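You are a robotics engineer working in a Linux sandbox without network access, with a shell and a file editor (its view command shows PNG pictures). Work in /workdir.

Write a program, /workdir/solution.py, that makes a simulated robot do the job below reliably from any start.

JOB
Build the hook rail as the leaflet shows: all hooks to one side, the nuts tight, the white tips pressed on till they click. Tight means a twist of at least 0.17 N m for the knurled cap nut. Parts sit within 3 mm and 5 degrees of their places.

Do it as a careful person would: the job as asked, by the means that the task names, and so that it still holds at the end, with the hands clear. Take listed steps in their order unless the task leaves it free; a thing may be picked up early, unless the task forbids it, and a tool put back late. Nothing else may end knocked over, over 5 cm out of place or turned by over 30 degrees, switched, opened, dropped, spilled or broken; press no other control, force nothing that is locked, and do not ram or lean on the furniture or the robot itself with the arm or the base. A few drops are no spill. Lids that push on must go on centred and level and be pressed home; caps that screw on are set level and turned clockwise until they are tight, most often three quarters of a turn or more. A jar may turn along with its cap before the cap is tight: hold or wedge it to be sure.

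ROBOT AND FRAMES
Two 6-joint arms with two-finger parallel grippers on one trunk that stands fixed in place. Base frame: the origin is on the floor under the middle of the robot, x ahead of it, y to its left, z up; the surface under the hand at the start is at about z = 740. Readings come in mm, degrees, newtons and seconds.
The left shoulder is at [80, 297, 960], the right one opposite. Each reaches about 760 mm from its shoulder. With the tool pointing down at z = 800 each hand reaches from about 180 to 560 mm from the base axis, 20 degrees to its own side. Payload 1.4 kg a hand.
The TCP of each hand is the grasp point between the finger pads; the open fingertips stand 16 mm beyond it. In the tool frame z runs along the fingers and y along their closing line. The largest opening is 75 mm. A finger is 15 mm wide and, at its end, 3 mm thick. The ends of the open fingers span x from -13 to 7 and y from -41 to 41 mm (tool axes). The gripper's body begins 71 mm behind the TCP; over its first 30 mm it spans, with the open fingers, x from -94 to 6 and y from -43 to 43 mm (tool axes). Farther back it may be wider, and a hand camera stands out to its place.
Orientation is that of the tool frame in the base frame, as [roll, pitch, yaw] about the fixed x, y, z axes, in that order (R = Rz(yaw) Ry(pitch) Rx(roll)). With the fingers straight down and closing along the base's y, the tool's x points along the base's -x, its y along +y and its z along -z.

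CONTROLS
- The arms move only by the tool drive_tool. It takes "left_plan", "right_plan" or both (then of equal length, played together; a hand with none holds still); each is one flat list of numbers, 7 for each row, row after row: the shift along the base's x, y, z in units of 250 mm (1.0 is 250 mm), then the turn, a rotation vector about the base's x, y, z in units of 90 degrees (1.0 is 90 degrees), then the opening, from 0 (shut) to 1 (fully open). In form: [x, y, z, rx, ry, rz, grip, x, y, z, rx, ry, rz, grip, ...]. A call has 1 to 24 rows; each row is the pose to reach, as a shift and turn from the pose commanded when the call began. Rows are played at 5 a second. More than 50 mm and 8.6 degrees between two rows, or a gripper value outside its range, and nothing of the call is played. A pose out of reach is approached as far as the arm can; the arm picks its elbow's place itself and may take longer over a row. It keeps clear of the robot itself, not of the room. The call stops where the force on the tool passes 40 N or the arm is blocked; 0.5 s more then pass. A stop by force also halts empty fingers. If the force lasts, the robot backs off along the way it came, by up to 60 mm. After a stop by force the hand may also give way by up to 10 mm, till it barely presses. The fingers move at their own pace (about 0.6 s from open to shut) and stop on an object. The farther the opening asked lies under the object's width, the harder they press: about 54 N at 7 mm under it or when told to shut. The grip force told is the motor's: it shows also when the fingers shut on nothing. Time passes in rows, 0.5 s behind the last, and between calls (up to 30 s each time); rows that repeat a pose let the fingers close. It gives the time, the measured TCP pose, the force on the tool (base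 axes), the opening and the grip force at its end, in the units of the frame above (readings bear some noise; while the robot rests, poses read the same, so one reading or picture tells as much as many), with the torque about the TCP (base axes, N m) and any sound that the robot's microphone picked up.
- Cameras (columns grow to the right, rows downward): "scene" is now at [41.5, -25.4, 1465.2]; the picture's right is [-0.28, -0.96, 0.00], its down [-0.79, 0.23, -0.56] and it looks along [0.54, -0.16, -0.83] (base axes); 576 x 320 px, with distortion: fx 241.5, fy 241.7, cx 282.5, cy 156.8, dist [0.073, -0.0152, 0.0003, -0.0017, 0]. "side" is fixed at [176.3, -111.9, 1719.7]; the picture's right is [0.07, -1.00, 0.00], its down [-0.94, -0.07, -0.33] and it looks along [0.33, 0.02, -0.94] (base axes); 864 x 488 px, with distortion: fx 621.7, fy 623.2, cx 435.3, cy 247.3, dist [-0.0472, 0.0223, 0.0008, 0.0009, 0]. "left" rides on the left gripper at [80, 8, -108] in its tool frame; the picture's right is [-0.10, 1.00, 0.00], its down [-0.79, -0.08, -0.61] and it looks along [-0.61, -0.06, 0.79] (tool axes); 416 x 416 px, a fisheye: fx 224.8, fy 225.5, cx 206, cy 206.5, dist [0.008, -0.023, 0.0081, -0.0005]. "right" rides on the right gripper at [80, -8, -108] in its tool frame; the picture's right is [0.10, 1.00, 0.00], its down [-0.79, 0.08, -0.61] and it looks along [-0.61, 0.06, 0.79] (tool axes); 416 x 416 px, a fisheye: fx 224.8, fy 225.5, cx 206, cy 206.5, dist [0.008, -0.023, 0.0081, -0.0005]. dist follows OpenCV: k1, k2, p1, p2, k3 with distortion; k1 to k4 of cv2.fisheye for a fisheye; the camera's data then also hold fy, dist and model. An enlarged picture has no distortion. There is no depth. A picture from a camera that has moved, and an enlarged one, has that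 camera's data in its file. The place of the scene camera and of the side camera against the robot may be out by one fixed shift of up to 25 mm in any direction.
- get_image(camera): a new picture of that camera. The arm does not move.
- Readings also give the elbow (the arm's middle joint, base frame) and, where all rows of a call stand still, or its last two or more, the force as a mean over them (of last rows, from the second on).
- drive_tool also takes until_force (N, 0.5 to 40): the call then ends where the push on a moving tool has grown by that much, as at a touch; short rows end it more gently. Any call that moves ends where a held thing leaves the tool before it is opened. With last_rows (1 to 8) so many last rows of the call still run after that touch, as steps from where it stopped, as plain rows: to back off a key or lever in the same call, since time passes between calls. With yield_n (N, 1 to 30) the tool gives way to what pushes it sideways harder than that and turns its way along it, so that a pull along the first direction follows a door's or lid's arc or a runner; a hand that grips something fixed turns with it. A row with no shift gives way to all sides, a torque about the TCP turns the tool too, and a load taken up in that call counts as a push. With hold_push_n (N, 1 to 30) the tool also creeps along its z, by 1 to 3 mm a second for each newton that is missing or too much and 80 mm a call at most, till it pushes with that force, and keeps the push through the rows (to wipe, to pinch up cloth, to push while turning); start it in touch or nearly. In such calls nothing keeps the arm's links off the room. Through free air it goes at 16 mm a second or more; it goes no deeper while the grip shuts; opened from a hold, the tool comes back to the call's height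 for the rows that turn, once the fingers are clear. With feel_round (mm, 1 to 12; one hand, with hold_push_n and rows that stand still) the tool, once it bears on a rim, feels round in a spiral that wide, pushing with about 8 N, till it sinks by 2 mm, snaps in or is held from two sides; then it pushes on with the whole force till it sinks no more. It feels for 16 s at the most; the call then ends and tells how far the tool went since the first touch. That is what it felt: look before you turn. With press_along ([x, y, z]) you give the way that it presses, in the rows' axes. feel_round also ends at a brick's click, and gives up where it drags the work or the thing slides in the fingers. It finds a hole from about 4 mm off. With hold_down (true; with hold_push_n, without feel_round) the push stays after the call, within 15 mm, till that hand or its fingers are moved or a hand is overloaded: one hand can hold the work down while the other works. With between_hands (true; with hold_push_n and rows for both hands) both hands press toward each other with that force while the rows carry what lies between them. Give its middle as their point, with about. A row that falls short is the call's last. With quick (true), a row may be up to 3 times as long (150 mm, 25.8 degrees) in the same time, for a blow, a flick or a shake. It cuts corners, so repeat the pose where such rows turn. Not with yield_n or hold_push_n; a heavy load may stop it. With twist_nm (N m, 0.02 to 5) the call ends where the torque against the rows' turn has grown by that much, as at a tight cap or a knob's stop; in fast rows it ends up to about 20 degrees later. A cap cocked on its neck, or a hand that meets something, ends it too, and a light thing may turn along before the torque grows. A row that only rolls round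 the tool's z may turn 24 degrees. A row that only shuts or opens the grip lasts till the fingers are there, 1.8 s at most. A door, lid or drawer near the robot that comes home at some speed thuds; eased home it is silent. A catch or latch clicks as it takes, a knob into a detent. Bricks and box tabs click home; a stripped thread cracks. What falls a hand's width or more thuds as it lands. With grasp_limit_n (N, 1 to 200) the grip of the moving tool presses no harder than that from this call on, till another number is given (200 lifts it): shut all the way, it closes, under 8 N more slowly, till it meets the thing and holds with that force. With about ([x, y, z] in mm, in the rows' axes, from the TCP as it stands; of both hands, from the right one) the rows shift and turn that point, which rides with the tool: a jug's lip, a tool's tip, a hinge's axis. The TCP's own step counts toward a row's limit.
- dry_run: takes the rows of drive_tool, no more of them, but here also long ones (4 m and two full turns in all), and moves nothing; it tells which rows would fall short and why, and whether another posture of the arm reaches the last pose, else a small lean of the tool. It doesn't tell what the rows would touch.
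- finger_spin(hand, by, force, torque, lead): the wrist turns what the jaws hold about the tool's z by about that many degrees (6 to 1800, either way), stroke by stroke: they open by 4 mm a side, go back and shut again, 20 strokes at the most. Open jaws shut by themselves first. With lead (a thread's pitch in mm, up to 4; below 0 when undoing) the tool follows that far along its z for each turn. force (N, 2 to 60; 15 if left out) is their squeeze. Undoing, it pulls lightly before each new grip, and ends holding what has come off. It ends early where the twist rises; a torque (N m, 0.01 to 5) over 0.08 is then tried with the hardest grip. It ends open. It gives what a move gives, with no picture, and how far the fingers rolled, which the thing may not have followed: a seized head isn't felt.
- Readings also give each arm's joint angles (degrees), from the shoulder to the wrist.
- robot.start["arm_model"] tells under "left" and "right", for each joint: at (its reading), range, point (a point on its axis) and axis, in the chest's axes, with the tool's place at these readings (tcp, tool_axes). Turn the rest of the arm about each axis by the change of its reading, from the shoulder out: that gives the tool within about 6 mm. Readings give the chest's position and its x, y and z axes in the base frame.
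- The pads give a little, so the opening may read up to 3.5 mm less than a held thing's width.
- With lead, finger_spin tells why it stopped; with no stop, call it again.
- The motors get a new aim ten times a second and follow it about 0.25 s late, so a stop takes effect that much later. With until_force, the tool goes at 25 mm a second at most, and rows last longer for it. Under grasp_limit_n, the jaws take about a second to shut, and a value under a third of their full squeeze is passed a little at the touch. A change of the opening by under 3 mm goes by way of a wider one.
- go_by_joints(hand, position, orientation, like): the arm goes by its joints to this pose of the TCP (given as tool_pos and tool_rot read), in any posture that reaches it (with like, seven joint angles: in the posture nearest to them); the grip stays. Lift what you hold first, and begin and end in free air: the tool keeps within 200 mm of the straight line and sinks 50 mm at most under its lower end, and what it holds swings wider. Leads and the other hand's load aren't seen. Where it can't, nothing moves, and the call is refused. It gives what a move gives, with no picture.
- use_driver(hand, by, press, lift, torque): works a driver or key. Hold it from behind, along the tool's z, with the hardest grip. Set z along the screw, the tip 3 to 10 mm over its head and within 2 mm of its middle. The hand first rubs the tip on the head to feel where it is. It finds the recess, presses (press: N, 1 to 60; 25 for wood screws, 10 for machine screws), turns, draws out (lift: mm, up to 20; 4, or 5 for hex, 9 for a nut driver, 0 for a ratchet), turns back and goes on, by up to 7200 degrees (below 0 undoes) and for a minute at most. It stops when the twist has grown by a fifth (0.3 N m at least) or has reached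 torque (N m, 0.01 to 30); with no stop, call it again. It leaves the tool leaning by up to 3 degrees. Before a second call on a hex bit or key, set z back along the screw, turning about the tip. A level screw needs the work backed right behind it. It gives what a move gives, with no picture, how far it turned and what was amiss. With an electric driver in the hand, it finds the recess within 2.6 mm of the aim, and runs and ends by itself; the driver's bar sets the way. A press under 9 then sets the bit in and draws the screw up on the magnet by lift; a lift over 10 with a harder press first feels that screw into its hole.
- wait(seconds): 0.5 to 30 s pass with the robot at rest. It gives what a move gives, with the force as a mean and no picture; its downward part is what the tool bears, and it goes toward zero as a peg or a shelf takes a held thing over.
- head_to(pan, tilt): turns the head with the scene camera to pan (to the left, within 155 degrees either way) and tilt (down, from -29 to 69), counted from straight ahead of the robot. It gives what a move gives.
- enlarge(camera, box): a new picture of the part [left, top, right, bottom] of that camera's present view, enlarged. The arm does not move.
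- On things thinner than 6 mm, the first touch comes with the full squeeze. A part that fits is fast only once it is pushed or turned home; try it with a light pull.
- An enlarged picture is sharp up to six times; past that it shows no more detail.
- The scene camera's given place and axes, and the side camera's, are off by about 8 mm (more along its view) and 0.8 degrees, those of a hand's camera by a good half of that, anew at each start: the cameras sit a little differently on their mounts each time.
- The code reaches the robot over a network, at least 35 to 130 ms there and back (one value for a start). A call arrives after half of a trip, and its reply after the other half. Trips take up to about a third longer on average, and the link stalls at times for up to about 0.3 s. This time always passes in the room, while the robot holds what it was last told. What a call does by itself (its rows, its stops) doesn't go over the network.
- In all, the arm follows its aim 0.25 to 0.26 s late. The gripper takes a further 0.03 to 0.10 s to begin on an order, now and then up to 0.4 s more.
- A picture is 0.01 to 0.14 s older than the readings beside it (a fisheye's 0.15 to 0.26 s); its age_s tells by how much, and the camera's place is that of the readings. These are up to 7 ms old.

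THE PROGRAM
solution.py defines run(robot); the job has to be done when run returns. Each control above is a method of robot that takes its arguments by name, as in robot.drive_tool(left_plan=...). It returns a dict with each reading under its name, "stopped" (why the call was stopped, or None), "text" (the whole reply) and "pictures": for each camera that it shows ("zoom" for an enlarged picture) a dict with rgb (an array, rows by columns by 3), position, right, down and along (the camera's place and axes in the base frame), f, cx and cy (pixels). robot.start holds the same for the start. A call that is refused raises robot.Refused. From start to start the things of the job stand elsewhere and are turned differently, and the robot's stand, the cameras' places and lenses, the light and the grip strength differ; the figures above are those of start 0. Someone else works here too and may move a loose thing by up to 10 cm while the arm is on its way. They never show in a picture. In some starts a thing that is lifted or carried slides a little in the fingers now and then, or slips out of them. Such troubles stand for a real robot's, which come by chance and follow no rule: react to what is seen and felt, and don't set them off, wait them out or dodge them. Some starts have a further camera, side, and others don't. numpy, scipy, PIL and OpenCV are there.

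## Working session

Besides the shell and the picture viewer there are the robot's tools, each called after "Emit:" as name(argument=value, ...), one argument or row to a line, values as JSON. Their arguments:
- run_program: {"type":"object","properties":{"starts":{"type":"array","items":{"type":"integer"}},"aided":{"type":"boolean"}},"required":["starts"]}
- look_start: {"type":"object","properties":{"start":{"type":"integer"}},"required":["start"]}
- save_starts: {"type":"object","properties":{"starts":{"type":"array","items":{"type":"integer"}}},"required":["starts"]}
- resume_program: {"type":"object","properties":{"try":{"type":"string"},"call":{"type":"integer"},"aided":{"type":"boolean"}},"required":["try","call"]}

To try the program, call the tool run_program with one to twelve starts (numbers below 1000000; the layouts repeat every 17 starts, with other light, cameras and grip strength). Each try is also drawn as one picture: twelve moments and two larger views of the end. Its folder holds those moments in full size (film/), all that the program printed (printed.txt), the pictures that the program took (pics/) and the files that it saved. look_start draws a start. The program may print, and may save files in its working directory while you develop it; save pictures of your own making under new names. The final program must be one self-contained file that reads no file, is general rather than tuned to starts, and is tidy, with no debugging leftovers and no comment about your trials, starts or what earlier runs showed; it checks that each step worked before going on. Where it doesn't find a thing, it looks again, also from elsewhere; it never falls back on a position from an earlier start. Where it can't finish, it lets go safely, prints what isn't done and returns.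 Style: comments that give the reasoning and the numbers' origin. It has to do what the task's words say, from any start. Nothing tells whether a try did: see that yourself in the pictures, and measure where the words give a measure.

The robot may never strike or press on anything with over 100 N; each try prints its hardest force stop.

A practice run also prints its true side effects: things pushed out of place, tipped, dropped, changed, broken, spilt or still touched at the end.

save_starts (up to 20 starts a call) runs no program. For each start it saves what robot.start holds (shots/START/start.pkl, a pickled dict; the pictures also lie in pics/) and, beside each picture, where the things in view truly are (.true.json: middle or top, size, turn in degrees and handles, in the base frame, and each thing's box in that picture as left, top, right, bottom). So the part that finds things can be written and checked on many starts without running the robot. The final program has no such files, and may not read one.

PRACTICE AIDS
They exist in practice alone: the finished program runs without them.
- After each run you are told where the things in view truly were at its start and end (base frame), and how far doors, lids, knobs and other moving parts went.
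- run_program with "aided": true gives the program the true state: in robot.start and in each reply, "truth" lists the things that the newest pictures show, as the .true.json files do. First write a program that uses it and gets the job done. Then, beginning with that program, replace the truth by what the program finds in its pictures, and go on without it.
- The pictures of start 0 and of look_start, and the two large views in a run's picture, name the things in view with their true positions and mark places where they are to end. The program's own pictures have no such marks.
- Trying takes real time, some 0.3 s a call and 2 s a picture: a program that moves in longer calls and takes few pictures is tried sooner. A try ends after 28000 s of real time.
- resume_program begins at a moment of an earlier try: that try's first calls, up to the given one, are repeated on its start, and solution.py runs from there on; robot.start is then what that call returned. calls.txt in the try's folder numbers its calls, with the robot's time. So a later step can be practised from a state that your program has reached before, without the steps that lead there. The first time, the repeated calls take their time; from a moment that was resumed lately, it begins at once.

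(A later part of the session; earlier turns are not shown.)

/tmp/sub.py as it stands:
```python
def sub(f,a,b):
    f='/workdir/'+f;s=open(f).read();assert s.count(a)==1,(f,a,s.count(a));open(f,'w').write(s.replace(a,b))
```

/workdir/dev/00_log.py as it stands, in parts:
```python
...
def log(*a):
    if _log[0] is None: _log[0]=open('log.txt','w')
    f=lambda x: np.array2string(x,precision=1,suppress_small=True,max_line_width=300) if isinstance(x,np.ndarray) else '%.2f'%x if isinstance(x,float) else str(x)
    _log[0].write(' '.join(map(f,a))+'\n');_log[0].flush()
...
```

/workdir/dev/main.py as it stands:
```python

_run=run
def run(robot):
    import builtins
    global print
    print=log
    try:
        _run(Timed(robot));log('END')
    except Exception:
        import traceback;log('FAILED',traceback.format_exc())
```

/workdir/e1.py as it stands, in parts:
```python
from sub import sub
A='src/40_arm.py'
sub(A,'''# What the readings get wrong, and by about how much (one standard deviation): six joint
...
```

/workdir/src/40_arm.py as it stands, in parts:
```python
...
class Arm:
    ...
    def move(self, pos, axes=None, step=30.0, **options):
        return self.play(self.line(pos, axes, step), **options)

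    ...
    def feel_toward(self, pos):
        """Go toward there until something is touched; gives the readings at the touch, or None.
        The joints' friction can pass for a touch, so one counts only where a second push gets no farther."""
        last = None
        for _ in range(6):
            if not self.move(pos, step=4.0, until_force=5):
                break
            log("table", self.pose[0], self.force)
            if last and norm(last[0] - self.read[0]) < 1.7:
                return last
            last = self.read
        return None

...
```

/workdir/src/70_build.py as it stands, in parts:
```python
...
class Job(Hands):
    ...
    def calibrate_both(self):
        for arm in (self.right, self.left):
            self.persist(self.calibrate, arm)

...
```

Emit:
run_program(
  starts=[126,131,122],
)

```text
start 126: the program ran to its end; ended at 206 s after 128 calls; force stops 0; side effects: none; picture: runs/034_start126/film.png
truly, at the start (base frame, mm): wall plate middle [439.0, -187.0, 768.0], turned -91.0 degrees; face bar middle [552.0, -134.0, 757.0], turned -98.0 degrees; rail spacer middle [285.0, 80.0, 748.0], turned -88.0 degrees; rail hook middle [315.0, -360.0, 760.0], turned -102.0 degrees; rail spacer middle [410.0, 49.0, 748.0], turned 75.0 degrees; rail hook middle [602.0, -395.0, 760.0], turned -178.0 degrees; rail spacer middle [324.0, -95.0, 748.0], turned 61.0 degrees; rail hook middle [538.0, -461.0, 760.0], turned 177.0 degrees; rail spacer middle [453.0, 137.0, 748.0], turned 60.0 degrees; rail hook middle [428.0, -456.0, 760.0], turned 26.0 degrees; knurled cap nut middle [504.0, 138.0, 751.0], turned 61.0 degrees; hook tip middle [376.0, 200.0, 748.0], turned -30.0 degrees; knurled cap nut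 middle [417.0, 194.0, 751.0], turned -112.0 degrees; hook tip middle [282.0, -179.0, 748.0], turned -48.0 degrees; knurled cap nut middle [337.0, -174.0, 751.0], turned 161.0 degrees; hook tip middle [310.0, -265.0, 748.0], turned 158.0 degrees
truly, at the end (base frame, mm): wall plate middle [439.0, -187.0, 768.0], turned -91.0 degrees; face bar middle [552.0, -134.0, 757.0], turned -98.0 degrees; rail spacer middle [285.0, 80.0, 748.0], turned -88.0 degrees; rail hook middle [315.0, -360.0, 760.0], turned -102.0 degrees; rail spacer middle [409.0, 49.0, 748.0], turned 75.0 degrees; rail hook middle [602.0, -395.0, 760.0], turned -178.0 degrees; rail spacer middle [324.0, -95.0, 748.0], turned 61.0 degrees; rail hook middle [538.0, -461.0, 760.0], turned 177.0 degrees; rail spacer middle [453.0, 137.0, 748.0], turned 60.0 degrees; rail hook middle [428.0, -456.0, 760.0], turned 26.0 degrees; knurled cap nut middle [504.0, 138.0, 751.0], turned 61.0 degrees; hook tip middle [376.0, 200.0, 748.0], turned -30.0 degrees; knurled cap nut middle [417.0, 194.0, 751.0], turned -112.0 degrees; hook tip middle [282.0, -179.0, 748.0], turned -48.0 degrees; knurled cap nut middle [337.0, -174.0, 751.0], turned 161.0 degrees; hook tip middle [310.0, -265.0, 748.0], turned 158.0 degrees

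start 131: the program ran to its end; ended at 212 s after 129 calls; force stops 0; side effects: none; picture: runs/034_start131/film.png
truly, at the start (base frame, mm): wall plate middle [477.0, -232.0, 768.0], turned -88.0 degrees; face bar middle [580.0, -183.0, 757.0], turned -91.0 degrees; rail spacer middle [570.0, 116.0, 748.0], turned -16.0 degrees; rail hook middle [369.0, -228.0, 760.0], turned -163.0 degrees; rail spacer middle [553.0, 193.0, 748.0], turned 47.0 degrees; rail hook middle [302.0, -335.0, 760.0], turned -40.0 degrees; rail spacer middle [528.0, 96.0, 748.0], turned 37.0 degrees; rail hook middle [380.0, -452.0, 760.0], turned -59.0 degrees; rail spacer middle [468.0, -16.0, 748.0], turned 162.0 degrees; rail hook middle [609.0, -447.0, 760.0], turned 78.0 degrees; knurled cap nut middle [492.0, 41.0, 751.0], turned 79.0 degrees; hook tip middle [299.0, 93.0, 748.0], turned 127.0 degrees; knurled cap nut middle [287.0, 8.0, 751.0], turned -147.0 degrees; hook tip middle [384.0, -316.0, 748.0], turned 12.0 degrees; knurled cap nut middle [465.0, 179.0, 751.0], turned -151.0 degrees; hook tip middle [372.0, -108.0, 748.0], turned 91.0 degrees
truly, at the end (base frame, mm): wall plate middle [477.0, -232.0, 768.0], turned -88.0 degrees; face bar middle [580.0, -183.0, 757.0], turned -91.0 degrees; rail spacer middle [563.0, 109.0, 748.0], turned -18.0 degrees; rail hook middle [369.0, -228.0, 760.0], turned -163.0 degrees; rail spacer middle [553.0, 193.0, 748.0], turned 47.0 degrees; rail hook middle [302.0, -335.0, 760.0], turned -40.0 degrees; rail spacer middle [528.0, 96.0, 748.0], turned 37.0 degrees; rail hook middle [380.0, -452.0, 760.0], turned -59.0 degrees; rail spacer middle [468.0, -16.0, 748.0], turned 162.0 degrees; rail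 hook middle [609.0, -447.0, 760.0], turned 78.0 degrees; knurled cap nut middle [492.0, 41.0, 751.0], turned 79.0 degrees; hook tip middle [299.0, 93.0, 748.0], turned 127.0 degrees; knurled cap nut middle [287.0, 8.0, 751.0], turned -147.0 degrees; hook tip middle [384.0, -316.0, 748.0], turned 12.0 degrees; knurled cap nut middle [465.0, 179.0, 751.0], turned -151.0 degrees; hook tip middle [372.0, -108.0, 748.0], turned 91.0 degrees

start 122: the program ran to its end; ended at 220 s after 134 calls; force stops 0; side effects: none; picture: runs/034_start122/film.png
truly, at the start (base frame, mm): wall plate middle [430.0, -150.0, 768.0], turned -90.0 degrees; face bar middle [521.0, -100.0, 757.0], turned -89.0 degrees; rail spacer middle [334.0, -41.0, 748.0], turned -64.0 degrees; rail hook middle [279.0, -348.0, 760.0], turned 92.0 degrees; rail spacer middle [376.0, 166.0, 748.0], turned -37.0 degrees; rail hook middle [594.0, -368.0, 760.0], turned 31.0 degrees; rail spacer middle [340.0, 121.0, 748.0], turned 76.0 degrees; rail hook middle [373.0, -564.0, 760.0], turned 117.0 degrees; rail spacer middle [589.0, 28.0, 748.0], turned 107.0 degrees; rail hook middle [557.0, -483.0, 760.0], turned -108.0 degrees; knurled cap nut middle [301.0, 61.0, 751.0], turned -91.0 degrees; hook tip middle [298.0, 118.0, 748.0], turned -134.0 degrees; knurled cap nut middle [548.0, 133.0, 751.0], turned 55.0 degrees; hook tip middle [230.0, -2.0, 748.0], turned 136.0 degrees; knurled cap nut middle [653.0, 90.0, 751.0], turned -38.0 degrees; hook tip middle [331.0, -103.0, 748.0], turned 135.0 degrees
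truly, at the end (base frame, mm): wall plate middle [430.0, -150.0, 768.0], turned -90.0 degrees; face bar middle [521.0, -100.0, 757.0], turned -89.0 degrees; rail spacer middle [334.0, -41.0, 748.0], turned -64.0 degrees; rail hook middle [279.0, -348.0, 760.0], turned 92.0 degrees; rail spacer middle [376.0, 166.0, 748.0], turned -37.0 degrees; rail hook middle [594.0, -368.0, 760.0], turned 31.0 degrees; rail spacer middle [340.0, 121.0, 748.0], turned 76.0 degrees; rail hook middle [373.0, -564.0, 760.0], turned 117.0 degrees; rail spacer middle [587.0, 27.0, 748.0], turned 107.0 degrees; rail hook middle [557.0, -483.0, 760.0], turned -108.0 degrees; knurled cap nut middle [301.0, 61.0, 751.0], turned -91.0 degrees; hook tip middle [298.0, 118.0, 748.0], turned -134.0 degrees; knurled cap nut middle [548.0, 133.0, 751.0], turned 55.0 degrees; hook tip middle [230.0, -2.0, 748.0], turned 136.0 degrees; knurled cap nut middle [653.0, 90.0, 751.0], turned -38.0 degrees; hook tip middle [331.0, -103.0, 748.0], turned 135.0 degrees
```

```bash
cd /workdir; for s in 126 131 122; do grep -v "route\|settle" runs/034_start$s/log.txt | cut -c1-200; done
```

```text
/workdir/runs/034_start126
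survey 9.10 bar 562 -140, hook 614 -420, hook 548 -485, hook 431 -449, hook 341 -370, nut 512 132, nut 425 187, nut 408 101, nut 345 -180, spacer 462 131, spacer 419 43, spacer 333 -101, spacer 293 74
fingers right [14.8  3.  -9.1] 0.38
fingers right [15.   3.2 -8.8] [ 0.2  0.1 -0.3] 0.50
cal right [0.9 0.4 0.9 0.7 5.3 0.4 1.1 1.7 1.2 0.6 0.4 1.1 0.4 1.9 2.1 0.8 1.4 1.  1.5 0.6 0.6]
table [519.4  59.7 755.1] [1.  1.8 0.9]
table [519.2  59.8 754.9] [1.5 1.4 3.4]
table [359.    0.5 754.5] [-0.6 -1.7  0.7]
table [359.5   0.  754.3] [-0.4 -0.5  0.8]
table [ 399.7 -520.3  757.2] [ 1.5 -0.8  0.8]
table [ 399.7 -520.4  757.2] [ 1.  -1.   0.6]
table [ 619.6 -480.3  756.7] [1.9 0.1 2.2]
table [ 619.7 -480.   756.8] [ 2.  -1.   2.6]
cal [ 0.   0.2  0.6  0.9 -1.6 -3.2 16.2 -3.5  1.2  0.  -0.4 -0.2  0.2  0.2  0.5 -0.1 -0.2 -0. ] [ 447.5 -193.2  740.5] [0.9 0.4 0.9 0.7 5.3 0.3 1.2 1.8 1.2 0.8 0.8 1.2 0.7 2.1 2.1 1.  1.8 1.3 1.1 0.4 
fingers left [1.1 0.7 3. ] 0.48
fingers left [1.  0.7 3.2] [ 0.  -0.  -0.3] 0.57
cal left [0.3 0.5 0.6 0.7 0.7 0.4 0.4 0.5 0.7 1. ]
table [501.1 200.2 756.6] [ 0.6 -0.2  0.6]
table [500.7 200.7 756.5] [-2.6  1.   0.6]
table [320.  139.5 756.5] [ 1.5 -0.9  2.7]
table [320.1 139.6 756.5] [ 1.6 -1.2  2.7]
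table [620.5 238.5 755.8] [-1.1 -0.2  1.4]
table [620.5 238.7 755.8] [-0.1 -0.3  1.5]
cal [-0.2  0.2  0.3  0.1 -0.4 -0.6 15.8 -6.1  2.3 -0.  -0.1 -0.  -0.   0.   0.6  0.3 -0.  -0.1] [ 447.5 -193.2  740.5] [0.3 0.5 0.6 0.8 0.6 0.4 0.4 0.5 0.8 1.3]
STATE cal 100.90 call 105 {'drive_tool': [59, 117.20000000000002], 'head_to': [1, 1.3], 'get_image': [3, 3.5], 'enlarge': [42, 33.79999999999999]}
plan [418.9  43.2 740. ] 10
look spacer [ 2.1  2.8 -0. ] 0.00 0.76
look spacer [-1.4  0.3 -0.1] 0.00 0.81
shut 17.60 [-3.3 -2.9  0.8] [-0.8 -0.1 -1. ]
held 17.60 [-1.2  0.   2.4] [-0.7  1.3  0.2] 0.95
table [416.6  43.  760.3] [2.5 1.7 1.8]
table [417.   43.5 760.6] [-2.3 -2.9  0.5]
END
/workdir/runs/034_start131
survey 7.90 bar 601 -179, hook 614 -440, hook 414 -440, hook 393 -240, hook 332 -320, nut 513 47, nut 486 186, nut 371 192, nut 306 12, spacer 592 122, spacer 574 199, spacer 549 102, spacer 489 -12, 
fingers right [-6.3 -7.4  4.6] 0.49
fingers right [-6.2 -7.4  4.9] [-0.2 -0.1  0.1] 0.53
cal right [0.8 0.5 0.9 1.3 1.1 6.6 5.3 1.2 0.9 0.9 2.  0.5 6.7 1.9 1.1 2.  0.5 1.  0.5 0.6 1. ]
table [580.2  39.9 755.2] [0.3 0.2 2. ]
table [580.5  39.4 755.1] [2.5 1.2 1.8]
table [398.6   0.5 754.8] [-0.4 -0.7  1.6]
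table [398.8   0.4 754.8] [1.3 1.7 1.4]
table [ 319.4 -160.3  756.8] [ 0.6  0.9 -0.2]
table [ 319.3 -160.   756.7] [2.4 0.9 3. ]
table [ 438.9 -500.7  754.7] [ 3.7 -1.4  3.4]
table [ 438.8 -500.9  754.8] [ 2.4 -2.2  2.2]
table [ 599.4 -499.6  755.9] [-1.6 -0.2  2.4]
table [ 599.8 -499.8  756.1] [-2.5  0.4  0.2]
cal [-0.1 -0.3  0.8  2.3  1.9 -0.6 36.1 -1.   0.6  0.2 -0.3 -0.   0.5  0.5  0.2 -0.6 -0.1  0.9] [ 496.1 -228.3  740.8] [0.7 0.5 0.7 1.5 1.1 6.6 5.3 1.2 0.9 1.  1.9 0.6 6.8 1.9 1.2 2.3 0.7 0.8 0.5 0.5 
fingers left [-7.7 -1.7  6.7] 0.53
fingers left [-7.7 -1.5  7.3] [ 0.1 -0.1  0.2] 0.58
cal left [0.5 1.  0.1 0.3 0.5 0.5 0.4 0.3 0.8 0.7 0.7]
table [460.5 240.1 753.1] [-1.2  0.8  0.6]
table [460.6 239.8 753. ] [ 0.6 -1.4  0.4]
table [320.7 160.6 753.3] [ 1.5 -1.3  2.9]
table [320.5 160.4 753.4] [2.2 0.4 2.4]
table [620.3 260.8 753.6] [0.3 0.1 0.9]
table [620.3 259.8 753.6] [-1.   0.1  1.3]
cal [ 0.   0.1 -0.  -2.5 -0.1  1.5  7.7  4.2  3.6 -0.1 -0.2 -0.1  0.1  0.1  0.3  0.4 -0.   0.9] [ 496.1 -228.3  740.8] [0.5 1.  0.2 0.4 0.5 0.5 0.3 0.2 0.8 0.8 0.6]
STATE cal 105.10 call 108 {'drive_tool': [61, 120.30000000000001], 'head_to': [1, 1.2], 'get_image': [3, 3.5], 'enlarge': [43, 36.39999999999999]}
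plan [592.  122.3 740. ] 44
look spacer [-3.1  0.   0.9] 0.00 0.81
look spacer [-1.4 -0.9  0.7] 0.00 0.93
shut 18.40 [-2.5 -3.5  0.7] [-0.2 -0.8 -0.5]
held 18.40 [ 0.5 -0.   0. ] [-0.  -0.4  0. ] 0.97
table [575.8 111.2 804. ] [-3.  -2.7 -0.2]
table [576.8 111.7 803.3] [ 4.7  3.7 -1.4]
END
/workdir/runs/034_start122
survey 8.20 bar 525 -99, hook 591 -354, hook 577 -489, hook 364 -574, hook 267 -350, nut 656 91, nut 551 135, nut 413 106, nut 303 62, spacer 593 30, spacer 379 168, spacer 343 123, spacer 338 -40, ti
fingers right [ 0.5 -0.5 -0.5] 0.50
fingers right [ 0.6 -0.5 -0.1] [ 0.2 -0.2 -0.1] 0.58
cal right [0.7 0.6 0.8 0.5 1.1 0.4 0.4 0.2 0.7 1.8 0.6 0.7 0.2 1.2 1.1 1.1 1.4 0.8 1.  1.1]
table [479.8 121.  755.4] [ 0.1 -0.5  2.2]
table [479.5 121.2 755.6] [-0.8 -0.9  0. ]
table [360.8  39.7 755.1] [-1.5 -0.5  0.4]
table [360.9  39.  755.1] [-2.4 -1.   0.7]
table [ 320.7 -220.9  756.4] [ 1.  -0.4  1.5]
table [ 320.8 -221.1  756.3] [0.5 0.2 1.6]
table [ 420.6 -480.6  754.5] [-0.8  0.8  2.1]
table [ 420.4 -480.3  754.8] [-2.6  1.1  0.3]
table [ 620.3 -439.4  752.5] [-3.6  0.8  2.6]
table [ 620.2 -439.7  752.6] [ 1.9 -0.2  2.3]
cal [ 0.1 -0.2  1.   2.1 -2.   2.5 19.9  8.6  1.  -0.3 -0.1 -0.5  0.4  0.7  0.2  0.1 -0.3 -0. ] [ 433.2 -149.   740.5] [0.7 0.6 1.  0.6 0.9 0.5 0.3 0.1 0.7 1.6 0.4 0.6 0.2 1.3 1.2 1.4 1.7 0.6 1.  1.3]
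fingers left [-4.5 -4.3 -0.1] 0.48
fingers left [-4.5 -4.1  0. ] [ 0.2 -0.1  0.1] 0.57
cal left [0.4 0.8 0.4 0.3 0.8 0.5 0.6 0.4 0.6 0.7 0.2 0.1 1.3]
table [478.9 199.5 754.3] [-0.3  0.9  1.1]
table [479.  200.  754.2] [0.6 0.2 0.6]
table [318.8 201.3 754.7] [-0.2  1.3  1.7]
table [318.8 200.9 754.7] [-1.   0.4  0. ]
table [619.3 260.4 754.6] [-0.5  0.2  2. ]
table [619.2 259.9 754.6] [-2.6 -0.7  2.1]
cal [-0.   0.1  0.  -0.3 -0.9 -1.   4.3  2.7  1.4 -0.  -0.3  0.1 -0.   0.   0.2  0.3 -0.   1.1] [ 433.2 -149.   740.6] [0.4 0.8 0.4 0.3 0.9 0.4 0.4 0.4 0.6 0.6 0.3 0.2 1.2]
STATE cal 108.20 call 110 {'drive_tool': [62, 126.60000000000002], 'head_to': [1, 1.3], 'get_image': [3, 3.8], 'enlarge': [44, 39.699999999999996]}
plan [593.   29.6 740. ] 35
look spacer [ 2.7  0.6 -1.8] 0.00 0.80
look spacer [ 0.4  0.2 -1.8] 0.00 0.83
shut 18.20 [-3.1 -1.2  1. ] [ 0.5  0.2 -1.2]
held 18.20 [-1.7  0.1  1.2] [-0.2  0.8  0.1] 0.96
table [581.2  22.2 789.1] [-3.7 -1.1 -0.5]
table [587.3  26.1 757.4] [2.9 2.3 2.9]
table [587.8  26.1 757.7] [2.8 1.9 0.9]
END
```

```bash
cd /workdir && python3 - <<'EOF'
from sub import sub
sub('src/40_arm.py','''        The joints' friction can pass for a touch, so one counts only where a second push gets no farther."""
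        last = None
        for _ in range(6):
            if not self.move(pos, step=4.0, until_force=5):
''','''        The joints' friction can pass for a touch, so one counts only where a harder push gets no farther."""
        last = None
        for force in (5, 13, 13, 13, 13):
            if not self.move(pos, step=4.0, until_force=force):
''')
EOF
cat > dev/recal.py <<'EOF'

_save=save_state
def save_state(J,name):
    import os
    _save(J,name)
    if name=='hook' and os.getcwd()[-3:] in ('126','131'):
        log('RECAL');J.calibrate_both();_save(J,'recal')
EOF
./build.sh dev/00_log.py dev/recal.py dev/main.py; rm -rf src_035; cp -r src src_035
```

```text
(no output)
```

Emit:
run_program(
  starts=[126,131,132,133,134,135,136,137,138,139,140,141],
)

```text
start 126: the program ran to its end; ended at 1467 s after 868 calls; force stops 0; side effects: none; picture: runs/035_start126/film.png
truly, at the start (base frame, mm): wall plate middle [439.0, -187.0, 768.0], turned -91.0 degrees; face bar middle [552.0, -134.0, 757.0], turned -98.0 degrees; rail spacer middle [285.0, 80.0, 748.0], turned -88.0 degrees; rail hook middle [315.0, -360.0, 760.0], turned -102.0 degrees; rail spacer middle [410.0, 49.0, 748.0], turned 75.0 degrees; rail hook middle [602.0, -395.0, 760.0], turned -178.0 degrees; rail spacer middle [324.0, -95.0, 748.0], turned 61.0 degrees; rail hook middle [538.0, -461.0, 760.0], turned 177.0 degrees; rail spacer middle [453.0, 137.0, 748.0], turned 60.0 degrees; rail hook middle [428.0, -456.0, 760.0], turned 26.0 degrees; knurled cap nut middle [504.0, 138.0, 751.0], turned 61.0 degrees; hook tip middle [376.0, 200.0, 748.0], turned -30.0 degrees; knurled cap nut middle [417.0, 194.0, 751.0], turned -112.0 degrees; hook tip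 middle [282.0, -179.0, 748.0], turned -48.0 degrees; knurled cap nut middle [337.0, -174.0, 751.0], turned 161.0 degrees; hook tip middle [310.0, -265.0, 748.0], turned 158.0 degrees
truly, at the end (base frame, mm): wall plate middle [442.0, -186.0, 768.0], turned -90.0 degrees; face bar middle [442.0, -186.0, 767.0], turned -90.0 degrees; rail spacer middle [443.0, -143.0, 756.0], turned -131.0 degrees; rail hook middle [428.0, -58.0, 786.0], turned -90.0 degrees; rail spacer middle [443.0, -228.0, 756.0], turned -35.0 degrees; rail hook middle [425.0, -313.0, 786.0], turned -90.0 degrees; rail spacer middle [443.0, -58.0, 756.0], turned 51.0 degrees; rail hook middle [426.0, -229.0, 786.0], turned -90.0 degrees; rail spacer middle [442.0, -314.0, 756.0], turned 9.0 degrees; rail hook middle [426.0, -144.0, 786.0], turned -90.0 degrees; knurled cap nut middle [442.0, -313.0, 793.0], turned -103.0 degrees; hook tip middle [395.0, -313.0, 804.0], turned -91.0 degrees; knurled cap nut middle [442.0, -228.0, 793.0], turned -166.0 degrees; hook tip middle [396.0, -143.0, 805.0], turned -48.0 degrees; knurled cap nut middle [443.0, -58.0, 793.0], turned 25.0 degrees; hook tip middle [398.0, -58.0, 805.0], turned -173.0 degrees

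start 131: the program ran to its end; ended at 1540 s after 903 calls; force stops 0; side effects: none; picture: runs/035_start131/film.png
truly, at the start (base frame, mm): wall plate middle [477.0, -232.0, 768.0], turned -88.0 degrees; face bar middle [580.0, -183.0, 757.0], turned -91.0 degrees; rail spacer middle [570.0, 116.0, 748.0], turned -16.0 degrees; rail hook middle [369.0, -228.0, 760.0], turned -163.0 degrees; rail spacer middle [553.0, 193.0, 748.0], turned 47.0 degrees; rail hook middle [302.0, -335.0, 760.0], turned -40.0 degrees; rail spacer middle [528.0, 96.0, 748.0], turned 37.0 degrees; rail hook middle [380.0, -452.0, 760.0], turned -59.0 degrees; rail spacer middle [468.0, -16.0, 748.0], turned 162.0 degrees; rail hook middle [609.0, -447.0, 760.0], turned 78.0 degrees; knurled cap nut middle [492.0, 41.0, 751.0], turned 79.0 degrees; hook tip middle [299.0, 93.0, 748.0], turned 127.0 degrees; knurled cap nut middle [287.0, 8.0, 751.0], turned -147.0 degrees; hook tip middle [384.0, -316.0, 748.0], turned 12.0 degrees; knurled cap nut middle [465.0, 179.0, 751.0], turned -151.0 degrees; hook tip middle [372.0, -108.0, 748.0], turned 91.0 degrees
truly, at the end (base frame, mm): wall plate middle [480.0, -229.0, 768.0], turned -88.0 degrees; face bar middle [480.0, -230.0, 767.0], turned -88.0 degrees; rail spacer middle [482.0, -272.0, 756.0], turned -82.0 degrees; rail hook middle [462.0, -188.0, 786.0], turned -88.0 degrees; rail spacer middle [485.0, -357.0, 756.0], turned -31.0 degrees; rail hook middle [459.0, -103.0, 786.0], turned -88.0 degrees; rail spacer middle [478.0, -186.0, 756.0], turned 10.0 degrees; rail hook middle [465.0, -273.0, 786.0], turned -87.0 degrees; rail spacer middle [475.0, -102.0, 756.0], turned 75.0 degrees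; rail hook middle [468.0, -358.0, 786.0], turned -87.0 degrees; knurled cap nut middle [478.0, -187.0, 793.0], turned -78.0 degrees; hook tip middle [435.0, -275.0, 804.0], turned 71.0 degrees; knurled cap nut middle [475.0, -102.0, 793.0], turned 53.0 degrees; hook tip middle [429.0, -104.0, 805.0], turned 6.0 degrees; knurled cap nut middle [485.0, -357.0, 793.0], turned 107.0 degrees; hook tip middle [432.0, -189.0, 805.0], turned 35.0 degrees

start 132: the program ran to its end; ended at 1454 s after 843 calls; force stops 0; side effects: none; picture: runs/035_start132/film.png
truly, at the start (base frame, mm): wall plate middle [398.0, -111.0, 768.0], turned -80.0 degrees; face bar middle [506.0, -15.0, 757.0], turned -89.0 degrees; rail spacer middle [319.0, 108.0, 748.0], turned 165.0 degrees; rail hook middle [292.0, -358.0, 760.0], turned -164.0 degrees; rail spacer middle [608.0, -38.0, 748.0], turned -86.0 degrees; rail hook middle [391.0, -334.0, 760.0], turned 97.0 degrees; rail spacer middle [572.0, 162.0, 748.0], turned -169.0 degrees; rail hook middle [600.0, -440.0, 760.0], turned 85.0 degrees; rail spacer middle [288.0, 168.0, 748.0], turned 152.0 degrees; rail hook middle [514.0, -353.0, 760.0], turned 90.0 degrees; knurled cap nut middle [239.0, -37.0, 751.0], turned -106.0 degrees; hook tip middle [275.0, 257.0, 748.0], turned -68.0 degrees; knurled cap nut middle [381.0, 194.0, 751.0], turned -12.0 degrees; hook tip middle [324.0, 224.0, 748.0], turned -143.0 degrees; knurled cap nut middle [367.0, 250.0, 751.0], turned -19.0 degrees; hook tip middle [608.0, -190.0, 748.0], turned -180.0 degrees
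truly, at the end (base frame, mm): wall plate middle [402.0, -108.0, 768.0], turned -79.0 degrees; face bar middle [402.0, -108.0, 767.0], turned -80.0 degrees; rail spacer middle [379.0, 17.0, 756.0], turned 85.0 degrees; rail hook middle [363.0, 14.0, 786.0], turned -80.0 degrees; rail spacer middle [410.0, -150.0, 756.0], turned -94.0 degrees; rail hook middle [378.0, -70.0, 786.0], turned -79.0 degrees; rail spacer middle [426.0, -234.0, 756.0], turned 120.0 degrees; rail hook middle [409.0, -236.0, 786.0], turned -80.0 degrees; rail spacer middle [394.0, -66.0, 756.0], turned 132.0 degrees; rail hook middle [394.0, -154.0, 786.0], turned -79.0 degrees; knurled cap nut middle [379.0, 17.0, 793.0], turned -129.0 degrees; hook tip middle [379.0, -242.0, 804.0], turned -128.0 degrees; knurled cap nut middle [394.0, -66.0, 793.0], turned -45.0 degrees; hook tip middle [364.0, -159.0, 804.0], turned 179.0 degrees; knurled cap nut middle [410.0, -150.0, 793.0], turned 117.0 degrees; hook tip middle [349.0, -76.0, 805.0], turned -150.0 degrees

start 133: the program ran to its end; ended at 1556 s after 883 calls; force stops 0; side effects: none; picture: runs/035_start133/film.png
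truly, at the start (base frame, mm): wall plate middle [463.0, -57.0, 768.0], turned -102.0 degrees; face bar middle [571.0, -100.0, 757.0], turned -91.0 degrees; rail spacer middle [628.0, -33.0, 748.0], turned 17.0 degrees; rail hook middle [685.0, -365.0, 760.0], turned 7.0 degrees; rail spacer middle [453.0, 155.0, 748.0], turned 111.0 degrees; rail hook middle [450.0, -442.0, 760.0], turned 129.0 degrees; rail spacer middle [282.0, -15.0, 748.0], turned -28.0 degrees; rail hook middle [500.0, -287.0, 760.0], turned -138.0 degrees; rail spacer middle [495.0, 227.0, 748.0], turned -119.0 degrees; rail hook middle [520.0, -535.0, 760.0], turned 120.0 degrees; knurled cap nut middle [541.0, 152.0, 751.0], turned -153.0 degrees; hook tip middle [412.0, -295.0, 748.0], turned 36.0 degrees; knurled cap nut middle [395.0, 144.0, 751.0], turned 90.0 degrees; hook tip middle [328.0, -157.0, 748.0], turned 130.0 degrees; knurled cap nut middle [617.0, 221.0, 751.0], turned -63.0 degrees; hook tip middle [309.0, -254.0, 748.0], turned -49.0 degrees
truly, at the end (base frame, mm): wall plate middle [464.0, -56.0, 768.0], turned -102.0 degrees; face bar middle [464.0, -57.0, 767.0], turned -102.0 degrees; rail spacer middle [454.0, -97.0, 756.0], turned 36.0 degrees; rail hook middle [421.0, -177.0, 786.0], turned -103.0 degrees; rail spacer middle [473.0, -15.0, 756.0], turned 106.0 degrees; rail hook middle [457.0, -11.0, 786.0], turned -103.0 degrees; rail spacer middle [491.0, 69.0, 756.0], turned -82.0 degrees; rail hook middle [476.0, 72.0, 786.0], turned -102.0 degrees; rail spacer middle [437.0, -180.0, 756.0], turned 173.0 degrees; rail hook middle [439.0, -94.0, 786.0], turned -103.0 degrees; knurled cap nut middle [455.0, -98.0, 793.0], turned -150.0 degrees; hook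 tip middle [391.0, -171.0, 805.0], turned 53.0 degrees; knurled cap nut middle [491.0, 68.0, 793.0], turned -14.0 degrees; hook tip middle [446.0, 78.0, 805.0], turned 159.0 degrees; knurled cap nut middle [437.0, -181.0, 793.0], turned -121.0 degrees; hook tip middle [428.0, -5.0, 805.0], turned -93.0 degrees

start 134: the program ran to its end; ended at 1235 s after 727 calls; force stops 0; side effects: none; picture: runs/035_start134/film.png
truly, at the start (base frame, mm): wall plate middle [462.0, -224.0, 768.0], turned 93.0 degrees; face bar middle [588.0, -201.0, 757.0], turned -77.0 degrees; rail spacer middle [331.0, -1.0, 748.0], turned 153.0 degrees; rail hook middle [479.0, -461.0, 760.0], turned -170.0 degrees; rail spacer middle [554.0, 22.0, 748.0], turned 1.0 degrees; rail hook middle [586.0, -436.0, 760.0], turned -114.0 degrees; rail spacer middle [442.0, 180.0, 748.0], turned -110.0 degrees; rail hook middle [305.0, -427.0, 760.0], turned -103.0 degrees; rail spacer middle [284.0, 218.0, 748.0], turned -82.0 degrees; rail hook middle [559.0, -528.0, 760.0], turned -147.0 degrees; knurled cap nut middle [399.0, -16.0, 751.0], turned 33.0 degrees; hook tip middle [371.0, -118.0, 748.0], turned -30.0 degrees; knurled cap nut middle [499.0, -9.0, 751.0], turned -72.0 degrees; hook tip middle [373.0, 126.0, 748.0], turned 165.0 degrees; knurled cap nut middle [339.0, -65.0, 751.0], turned -175.0 degrees; hook tip middle [434.0, -530.0, 748.0], turned -44.0 degrees
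truly, at the end (base frame, mm): wall plate middle [469.0, -222.0, 768.0], turned 93.0 degrees; face bar middle [469.0, -222.0, 767.0], turned -86.0 degrees; rail spacer middle [462.0, -95.0, 756.0], turned 139.0 degrees; rail hook middle [450.0, -181.0, 786.0], turned -86.0 degrees; rail spacer middle [472.0, -264.0, 756.0], turned -22.0 degrees; rail hook middle [455.0, -265.0, 786.0], turned -86.0 degrees; rail spacer middle [478.0, -350.0, 756.0], turned 162.0 degrees; rail hook middle [446.0, -96.0, 786.0], turned -86.0 degrees; rail spacer middle [467.0, -180.0, 756.0], turned -143.0 degrees; rail hook middle [461.0, -350.0, 786.0], turned -86.0 degrees; knurled cap nut middle [472.0, -264.0, 793.0], turned -130.0 degrees; hook tip middle [420.0, -183.0, 805.0], turned -117.0 degrees; knurled cap nut middle [477.0, -349.0, 793.0], turned -124.0 degrees; hook tip middle [431.0, -352.0, 804.0], turned 107.0 degrees; knurled cap nut middle [467.0, -179.0, 793.0], turned 144.0 degrees; hook tip middle [425.0, -267.0, 805.0], turned -12.0 degrees

start 135: the program ran to its end; ended at 1727 s after 935 calls; force stops 0; side effects: none; picture: runs/035_start135/film.png
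truly, at the start (base frame, mm): wall plate middle [522.0, -158.0, 768.0], turned -88.0 degrees; face bar middle [607.0, -175.0, 757.0], turned -85.0 degrees; rail spacer middle [477.0, 238.0, 748.0], turned 174.0 degrees; rail hook middle [352.0, -236.0, 760.0], turned 130.0 degrees; rail spacer middle [341.0, 176.0, 748.0], turned -160.0 degrees; rail hook middle [490.0, -430.0, 760.0], turned 110.0 degrees; rail spacer middle [714.0, 210.0, 748.0], turned -114.0 degrees; rail hook middle [425.0, -212.0, 760.0], turned 172.0 degrees; rail spacer middle [598.0, 27.0, 748.0], turned -152.0 degrees; rail hook middle [674.0, -583.0, 760.0], turned 11.0 degrees; knurled cap nut middle [351.0, 37.0, 751.0], turned -102.0 degrees; hook tip middle [556.0, 144.0, 748.0], turned -169.0 degrees; knurled cap nut middle [410.0, 52.0, 751.0], turned 91.0 degrees; hook tip middle [553.0, -355.0, 748.0], turned -25.0 degrees; knurled cap nut middle [530.0, 210.0, 751.0], turned 89.0 degrees; hook tip middle [359.0, -168.0, 748.0], turned -110.0 degrees
truly, at the end (base frame, mm): wall plate middle [528.0, -156.0, 768.0], turned -88.0 degrees; face bar middle [528.0, -157.0, 767.0], turned -88.0 degrees; rail spacer middle [530.0, -199.0, 756.0], turned 102.0 degrees; rail hook middle [513.0, -200.0, 786.0], turned -87.0 degrees; rail spacer middle [523.0, -29.0, 756.0], turned 172.0 degrees; rail hook middle [510.0, -115.0, 786.0], turned -88.0 degrees; rail spacer middle [532.0, -284.0, 756.0], turned 165.0 degrees; rail hook middle [508.0, -29.0, 786.0], turned -89.0 degrees; rail spacer middle [527.0, -114.0, 756.0], turned -91.0 degrees; rail hook middle [516.0, -284.0, 786.0], turned -88.0 degrees; knurled cap nut middle [523.0, -29.0, 793.0], turned -134.0 degrees;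 hook tip middle [485.0, -285.0, 804.0], turned 123.0 degrees; knurled cap nut middle [526.0, -114.0, 793.0], turned 49.0 degrees; hook tip middle [480.0, -116.0, 805.0], turned 15.0 degrees; knurled cap nut middle [532.0, -284.0, 793.0], turned -117.0 degrees; hook tip middle [478.0, -30.0, 805.0], turned -18.0 degrees

start 136: the program ran to its end; ended at 1526 s after 860 calls; force stops 0; side effects: none; picture: runs/035_start136/film.png
truly, at the start (base frame, mm): wall plate middle [487.0, -138.0, 768.0], turned -90.0 degrees; face bar middle [575.0, -69.0, 757.0], turned -81.0 degrees; rail spacer middle [523.0, 304.0, 748.0], turned -119.0 degrees; rail hook middle [403.0, -452.0, 760.0], turned -122.0 degrees; rail spacer middle [493.0, 129.0, 748.0], turned 161.0 degrees; rail hook middle [586.0, -410.0, 760.0], turned -82.0 degrees; rail spacer middle [556.0, 155.0, 748.0], turned 39.0 degrees; rail hook middle [341.0, -45.0, 760.0], turned -179.0 degrees; rail spacer middle [620.0, 281.0, 748.0], turned 179.0 degrees; rail hook middle [467.0, -376.0, 760.0], turned 100.0 degrees; knurled cap nut middle [711.0, 161.0, 751.0], turned 44.0 degrees; hook tip middle [293.0, -337.0, 748.0], turned 42.0 degrees; knurled cap nut middle [448.0, 168.0, 751.0], turned 7.0 degrees; hook tip middle [377.0, -276.0, 748.0], turned -166.0 degrees; knurled cap nut middle [443.0, 219.0, 751.0], turned 146.0 degrees; hook tip middle [276.0, 68.0, 748.0], turned -169.0 degrees
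truly, at the end (base frame, mm): wall plate middle [492.0, -134.0, 768.0], turned -90.0 degrees; face bar middle [492.0, -135.0, 767.0], turned -90.0 degrees; rail spacer middle [492.0, -176.0, 756.0], turned 110.0 degrees; rail hook middle [475.0, -93.0, 786.0], turned -90.0 degrees; rail spacer middle [492.0, -8.0, 756.0], turned 132.0 degrees; rail hook middle [475.0, -178.0, 786.0], turned -90.0 degrees; rail spacer middle [492.0, -92.0, 756.0], turned 10.0 degrees; rail hook middle [476.0, -7.0, 786.0], turned -89.0 degrees; rail spacer middle [491.0, -263.0, 756.0], turned 87.0 degrees; rail hook middle [475.0, -262.0, 786.0], turned -91.0 degrees; knurled cap nut middle [491.0, -262.0, 793.0], turned -51.0 degrees; hook tip middle [446.0, -8.0, 805.0], turned 163.0 degrees; knurled cap nut middle [492.0, -92.0, 793.0], turned -142.0 degrees; hook tip middle [445.0, -93.0, 805.0], turned -107.0 degrees; knurled cap nut middle [491.0, -177.0, 793.0], turned -61.0 degrees; hook tip middle [445.0, -178.0, 805.0], turned 150.0 degrees

start 137: the program ran to its end; ended at 1335 s after 791 calls; force stops 0; side effects: none; picture: runs/035_start137/film.png
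truly, at the start (base frame, mm): wall plate middle [407.0, -201.0, 768.0], turned -89.0 degrees; face bar middle [483.0, -127.0, 757.0], turned -89.0 degrees; rail spacer middle [433.0, 20.0, 748.0], turned -17.0 degrees; rail hook middle [242.0, -442.0, 760.0], turned 63.0 degrees; rail spacer middle [548.0, -53.0, 748.0], turned -172.0 degrees; rail hook middle [492.0, -555.0, 760.0], turned -179.0 degrees; rail spacer middle [303.0, 52.0, 748.0], turned -90.0 degrees; rail hook middle [408.0, -443.0, 760.0], turned 168.0 degrees; rail spacer middle [470.0, 80.0, 748.0], turned 111.0 degrees; rail hook middle [239.0, -350.0, 760.0], turned -34.0 degrees; knurled cap nut middle [241.0, -71.0, 751.0], turned 38.0 degrees; hook tip middle [295.0, -113.0, 748.0], turned -74.0 degrees; knurled cap nut middle [600.0, 71.0, 751.0], turned -148.0 degrees; hook tip middle [190.0, -32.0, 748.0], turned -166.0 degrees; knurled cap nut middle [380.0, 220.0, 751.0], turned 11.0 degrees; hook tip middle [221.0, -525.0, 748.0], turned -110.0 degrees
truly, at the end (base frame, mm): wall plate middle [409.0, -198.0, 768.0], turned -89.0 degrees; face bar middle [409.0, -199.0, 767.0], turned -89.0 degrees; rail spacer middle [409.0, -156.0, 756.0], turned -2.0 degrees; rail hook middle [392.0, -157.0, 786.0], turned -88.0 degrees; rail spacer middle [411.0, -240.0, 756.0], turned 168.0 degrees; rail hook middle [396.0, -327.0, 786.0], turned -87.0 degrees; rail spacer middle [406.0, -70.0, 756.0], turned -124.0 degrees; rail hook middle [394.0, -242.0, 786.0], turned -88.0 degrees; rail spacer middle [413.0, -326.0, 756.0], turned 60.0 degrees; rail hook middle [391.0, -71.0, 786.0], turned -89.0 degrees; knurled cap nut middle [408.0, -156.0, 793.0], turned -140.0 degrees; hook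 tip middle [366.0, -329.0, 804.0], turned -162.0 degrees; knurled cap nut middle [413.0, -326.0, 793.0], turned -26.0 degrees; hook tip middle [360.0, -72.0, 805.0], turned 156.0 degrees; knurled cap nut middle [411.0, -241.0, 793.0], turned -52.0 degrees; hook tip middle [364.0, -243.0, 805.0], turned -8.0 degrees

start 138: the program ran to its end; ended at 1418 s after 821 calls; force stops 0; side effects: none; picture: runs/035_start138/film.png
truly, at the start (base frame, mm): wall plate middle [489.0, -132.0, 768.0], turned -85.0 degrees; face bar middle [580.0, -100.0, 757.0], turned -90.0 degrees; rail spacer middle [453.0, 232.0, 748.0], turned -14.0 degrees; rail hook middle [308.0, -235.0, 760.0], turned 92.0 degrees; rail spacer middle [415.0, 129.0, 748.0], turned -157.0 degrees; rail hook middle [604.0, -423.0, 760.0], turned -107.0 degrees; rail spacer middle [435.0, 181.0, 748.0], turned -90.0 degrees; rail hook middle [482.0, -371.0, 760.0], turned -39.0 degrees; rail spacer middle [634.0, 271.0, 748.0], turned 0.0 degrees; rail hook middle [344.0, -447.0, 760.0], turned -62.0 degrees; knurled cap nut middle [670.0, 87.0, 751.0], turned -3.0 degrees; hook tip middle [416.0, -113.0, 748.0], turned -19.0 degrees; knurled cap nut middle [390.0, -19.0, 751.0], turned 114.0 degrees; hook tip middle [282.0, -275.0, 748.0], turned 13.0 degrees; knurled cap nut middle [364.0, -179.0, 751.0], turned 126.0 degrees; hook tip middle [383.0, -75.0, 748.0], turned 69.0 degrees
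truly, at the end (base frame, mm): wall plate middle [490.0, -131.0, 768.0], turned -84.0 degrees; face bar middle [490.0, -131.0, 767.0], turned -84.0 degrees; rail spacer middle [494.0, -174.0, 756.0], turned -91.0 degrees; rail hook middle [486.0, -260.0, 786.0], turned -83.0 degrees; rail spacer middle [477.0, -4.0, 756.0], turned -166.0 degrees; rail hook middle [478.0, -176.0, 786.0], turned -83.0 degrees; rail spacer middle [486.0, -89.0, 756.0], turned -114.0 degrees; rail hook middle [470.0, -91.0, 786.0], turned -84.0 degrees; rail spacer middle [503.0, -258.0, 756.0], turned -94.0 degrees; rail hook middle [462.0, -6.0, 786.0], turned -84.0 degrees; knurled cap nut middle [503.0, -258.0, 793.0], turned 167.0 degrees; hook tip middle [456.0, -263.0, 804.0], turned -84.0 degrees; knurled cap nut middle [494.0, -173.0, 793.0], turned 107.0 degrees; hook tip middle [431.0, -9.0, 805.0], turned -51.0 degrees; knurled cap nut middle [478.0, -4.0, 793.0], turned 129.0 degrees; hook tip middle [448.0, -179.0, 805.0], turned -15.0 degrees

start 139: the program ran to its end; ended at 1388 s after 807 calls; force stops 0; side effects: none; picture: runs/035_start139/film.png
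truly, at the start (base frame, mm): wall plate middle [430.0, -150.0, 768.0], turned -90.0 degrees; face bar middle [521.0, -100.0, 757.0], turned -89.0 degrees; rail spacer middle [334.0, -41.0, 748.0], turned -64.0 degrees; rail hook middle [279.0, -348.0, 760.0], turned 92.0 degrees; rail spacer middle [376.0, 166.0, 748.0], turned -37.0 degrees; rail hook middle [594.0, -368.0, 760.0], turned 31.0 degrees; rail spacer middle [340.0, 121.0, 748.0], turned 76.0 degrees; rail hook middle [373.0, -564.0, 760.0], turned 117.0 degrees; rail spacer middle [589.0, 28.0, 748.0], turned 107.0 degrees; rail hook middle [557.0, -483.0, 760.0], turned -108.0 degrees; knurled cap nut middle [301.0, 61.0, 751.0], turned -91.0 degrees; hook tip middle [298.0, 118.0, 748.0], turned -134.0 degrees; knurled cap nut middle [548.0, 133.0, 751.0], turned 55.0 degrees; hook tip middle [230.0, -2.0, 748.0], turned 136.0 degrees; knurled cap nut middle [653.0, 90.0, 751.0], turned -38.0 degrees; hook tip middle [331.0, -103.0, 748.0], turned 135.0 degrees
truly, at the end (base frame, mm): wall plate middle [430.0, -148.0, 768.0], turned -90.0 degrees; face bar middle [431.0, -149.0, 767.0], turned -90.0 degrees; rail spacer middle [429.0, -20.0, 756.0], turned -63.0 degrees; rail hook middle [415.0, -276.0, 786.0], turned -90.0 degrees; rail spacer middle [431.0, -190.0, 756.0], turned -78.0 degrees; rail hook middle [414.0, -106.0, 786.0], turned -90.0 degrees; rail spacer middle [430.0, -105.0, 756.0], turned 116.0 degrees; rail hook middle [414.0, -21.0, 786.0], turned -90.0 degrees; rail spacer middle [431.0, -276.0, 756.0], turned 75.0 degrees; rail hook middle [415.0, -191.0, 786.0], turned -89.0 degrees; knurled cap nut middle [429.0, -21.0, 793.0], turned -125.0 degrees; hook tip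 middle [384.0, -192.0, 805.0], turned 117.0 degrees; knurled cap nut middle [431.0, -276.0, 793.0], turned -152.0 degrees; hook tip middle [384.0, -106.0, 805.0], turned 98.0 degrees; knurled cap nut middle [431.0, -191.0, 793.0], turned -110.0 degrees; hook tip middle [384.0, -21.0, 805.0], turned 115.0 degrees

start 140: the program ran to its end; ended at 5014 s after 2308 calls; force stops 0; side effects: none; picture: runs/035_start140/film.png
truly, at the start (base frame, mm): wall plate middle [448.0, -292.0, 768.0], turned -90.0 degrees; face bar middle [530.0, -145.0, 757.0], turned -94.0 degrees; rail spacer middle [254.0, -267.0, 748.0], turned 160.0 degrees; rail hook middle [602.0, -367.0, 760.0], turned -179.0 degrees; rail spacer middle [344.0, -136.0, 748.0], turned 138.0 degrees; rail hook middle [331.0, -268.0, 760.0], turned -139.0 degrees; rail spacer middle [393.0, -44.0, 748.0], turned -138.0 degrees; rail hook middle [354.0, -541.0, 760.0], turned 20.0 degrees; rail spacer middle [350.0, -30.0, 748.0], turned 106.0 degrees; rail hook middle [334.0, -333.0, 760.0], turned 90.0 degrees; knurled cap nut middle [496.0, 86.0, 751.0], turned 95.0 degrees; hook tip middle [601.0, -51.0, 748.0], turned -91.0 degrees; knurled cap nut middle [454.0, 28.0, 751.0], turned 10.0 degrees; hook tip middle [375.0, -203.0, 748.0], turned 30.0 degrees; knurled cap nut middle [522.0, 135.0, 751.0], turned 103.0 degrees; hook tip middle [405.0, 87.0, 748.0], turned 27.0 degrees
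truly, at the end (base frame, mm): wall plate middle [452.0, -292.0, 768.0], turned -91.0 degrees; face bar middle [530.0, -145.0, 757.0], turned -94.0 degrees; rail spacer middle [464.0, -184.0, 757.0], turned -163.0 degrees; rail hook middle [602.0, -367.0, 760.0], turned -179.0 degrees; rail spacer middle [455.0, -165.0, 756.0], turned 131.0 degrees; rail hook middle [331.0, -268.0, 760.0], turned -139.0 degrees; rail spacer middle [452.0, -335.0, 756.0], turned 180.0 degrees; rail hook middle [354.0, -541.0, 760.0], turned 20.0 degrees; rail spacer middle [453.0, -249.0, 756.0], turned 63.0 degrees; rail hook middle [334.0, -333.0, 760.0], turned 90.0 degrees; knurled cap nut middle [496.0, 86.0, 751.0], turned 95.0 degrees; hook tip middle [601.0, -51.0, 748.0], turned -91.0 degrees; knurled cap nut middle [454.0, 28.0, 751.0], turned 10.0 degrees; hook tip middle [375.0, -203.0, 748.0], turned 30.0 degrees; knurled cap nut middle [522.0, 135.0, 751.0], turned 103.0 degrees; hook tip middle [405.0, 87.0, 748.0], turned 27.0 degrees

start 141: the program ran to its end; ended at 1447 s after 808 calls; force stops 0; side effects: none; picture: runs/035_start141/film.png
truly, at the start (base frame, mm): wall plate middle [468.0, -179.0, 768.0], turned -91.0 degrees; face bar middle [577.0, -179.0, 757.0], turned -98.0 degrees; rail spacer middle [393.0, -75.0, 748.0], turned 10.0 degrees; rail hook middle [684.0, -532.0, 760.0], turned 35.0 degrees; rail spacer middle [355.0, 79.0, 748.0], turned -61.0 degrees; rail hook middle [423.0, -537.0, 760.0], turned 84.0 degrees; rail spacer middle [287.0, 39.0, 748.0], turned -44.0 degrees; rail hook middle [350.0, -251.0, 760.0], turned 101.0 degrees; rail spacer middle [468.0, 73.0, 748.0], turned 94.0 degrees; rail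 hook middle [471.0, -461.0, 760.0], turned 92.0 degrees; knurled cap nut middle [291.0, 174.0, 751.0], turned -41.0 degrees; hook tip middle [571.0, 49.0, 748.0], turned -149.0 degrees; knurled cap nut middle [346.0, -13.0, 751.0], turned 38.0 degrees; hook tip middle [378.0, -398.0, 748.0], turned 31.0 degrees; knurled cap nut middle [302.0, -87.0, 751.0], turned 150.0 degrees; hook tip middle [633.0, 111.0, 748.0], turned 141.0 degrees
truly, at the end (base frame, mm): wall plate middle [470.0, -176.0, 768.0], turned -91.0 degrees; face bar middle [469.0, -175.0, 767.0], turned -91.0 degrees; rail spacer middle [474.0, -49.0, 756.0], turned -63.0 degrees; rail hook middle [450.0, -304.0, 786.0], turned -90.0 degrees; rail spacer middle [469.0, -218.0, 756.0], turned -32.0 degrees; rail hook middle [454.0, -133.0, 786.0], turned -93.0 degrees; rail spacer middle [471.0, -133.0, 756.0], turned -90.0 degrees; rail hook middle [457.0, -48.0, 786.0], turned -91.0 degrees; rail spacer middle [467.0, -304.0, 756.0], turned 54.0 degrees; rail hook middle [452.0, -219.0, 786.0], turned -91.0 degrees; knurled cap nut middle [469.0, -219.0, 793.0], turned -115.0 degrees; hook tip middle [422.0, -218.0, 805.0], turned 151.0 degrees; knurled cap nut middle [471.0, -134.0, 793.0], turned -125.0 degrees; hook tip middle [427.0, -48.0, 805.0], turned 90.0 degrees; knurled cap nut middle [473.0, -49.0, 793.0], turned -73.0 degrees; hook tip middle [420.0, -304.0, 805.0], turned 32.0 degrees
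```

```bash
cd /workdir; grep "SETBACK\|STOP\|Not done\|built\|FAILED\|RECAL" runs/035_start*/log.txt | sed 's/runs.035_start//; s/.log.txt//' | cut -c1-170
```

```text
126:SETBACK the fingers missed a hook 510.70
126:RECAL
126:The hook rail is built.
131:RECAL
131:The hook rail is built.
132:The hook rail is built.
133:The hook rail is built.
134:The hook rail is built.
135:SETBACK the place for a hook is not in sight 561.10
135:The hook rail is built.
136:The hook rail is built.
137:The hook rail is built.
138:SETBACK a nut is not where it was 1073.70
138:The hook rail is built.
139:SETBACK the fingers missed a hook 371.60
139:The hook rail is built.
140:SETBACK a spacer has slipped out of the hand 226.40
140:SETBACK a spacer sticks on its way down 303.00
140:SETBACK a spacer sticks on its way down 407.70
140:SETBACK a spacer sticks on its way down 512.60
140:SETBACK a spacer sticks on its way down 619.00
140:SETBACK a spacer sticks on its way down 724.90
140:SETBACK a spacer sticks on its way down 834.60
140:SETBACK a spacer sticks on its way down 944.00
140:SETBACK a spacer sticks on its way down 1206.40
140:SETBACK a spacer sticks on its way down 1315.50
140:SETBACK a spacer sticks on its way down 1422.00
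140:SETBACK a spacer sticks on its way down 1526.80
140:SETBACK a spacer sticks on its way down 1632.00
140:SETBACK no spacer is to be found 2278.60
140:SETBACK no spacer is to be found 2819.90
140:SETBACK no spacer is to be found 3337.00
140:SETBACK no spacer is to be found 3968.00
140:SETBACK no spacer is to be found 4484.40
140:SETBACK no spacer is to be found 4996.10
140:Not done, because no spacer is to be found. The rail still lacks: 1 x spacer, 1 x bar, 4 x hook, 4 x nut, 4 x tip.
141:The hook rail is built.
```

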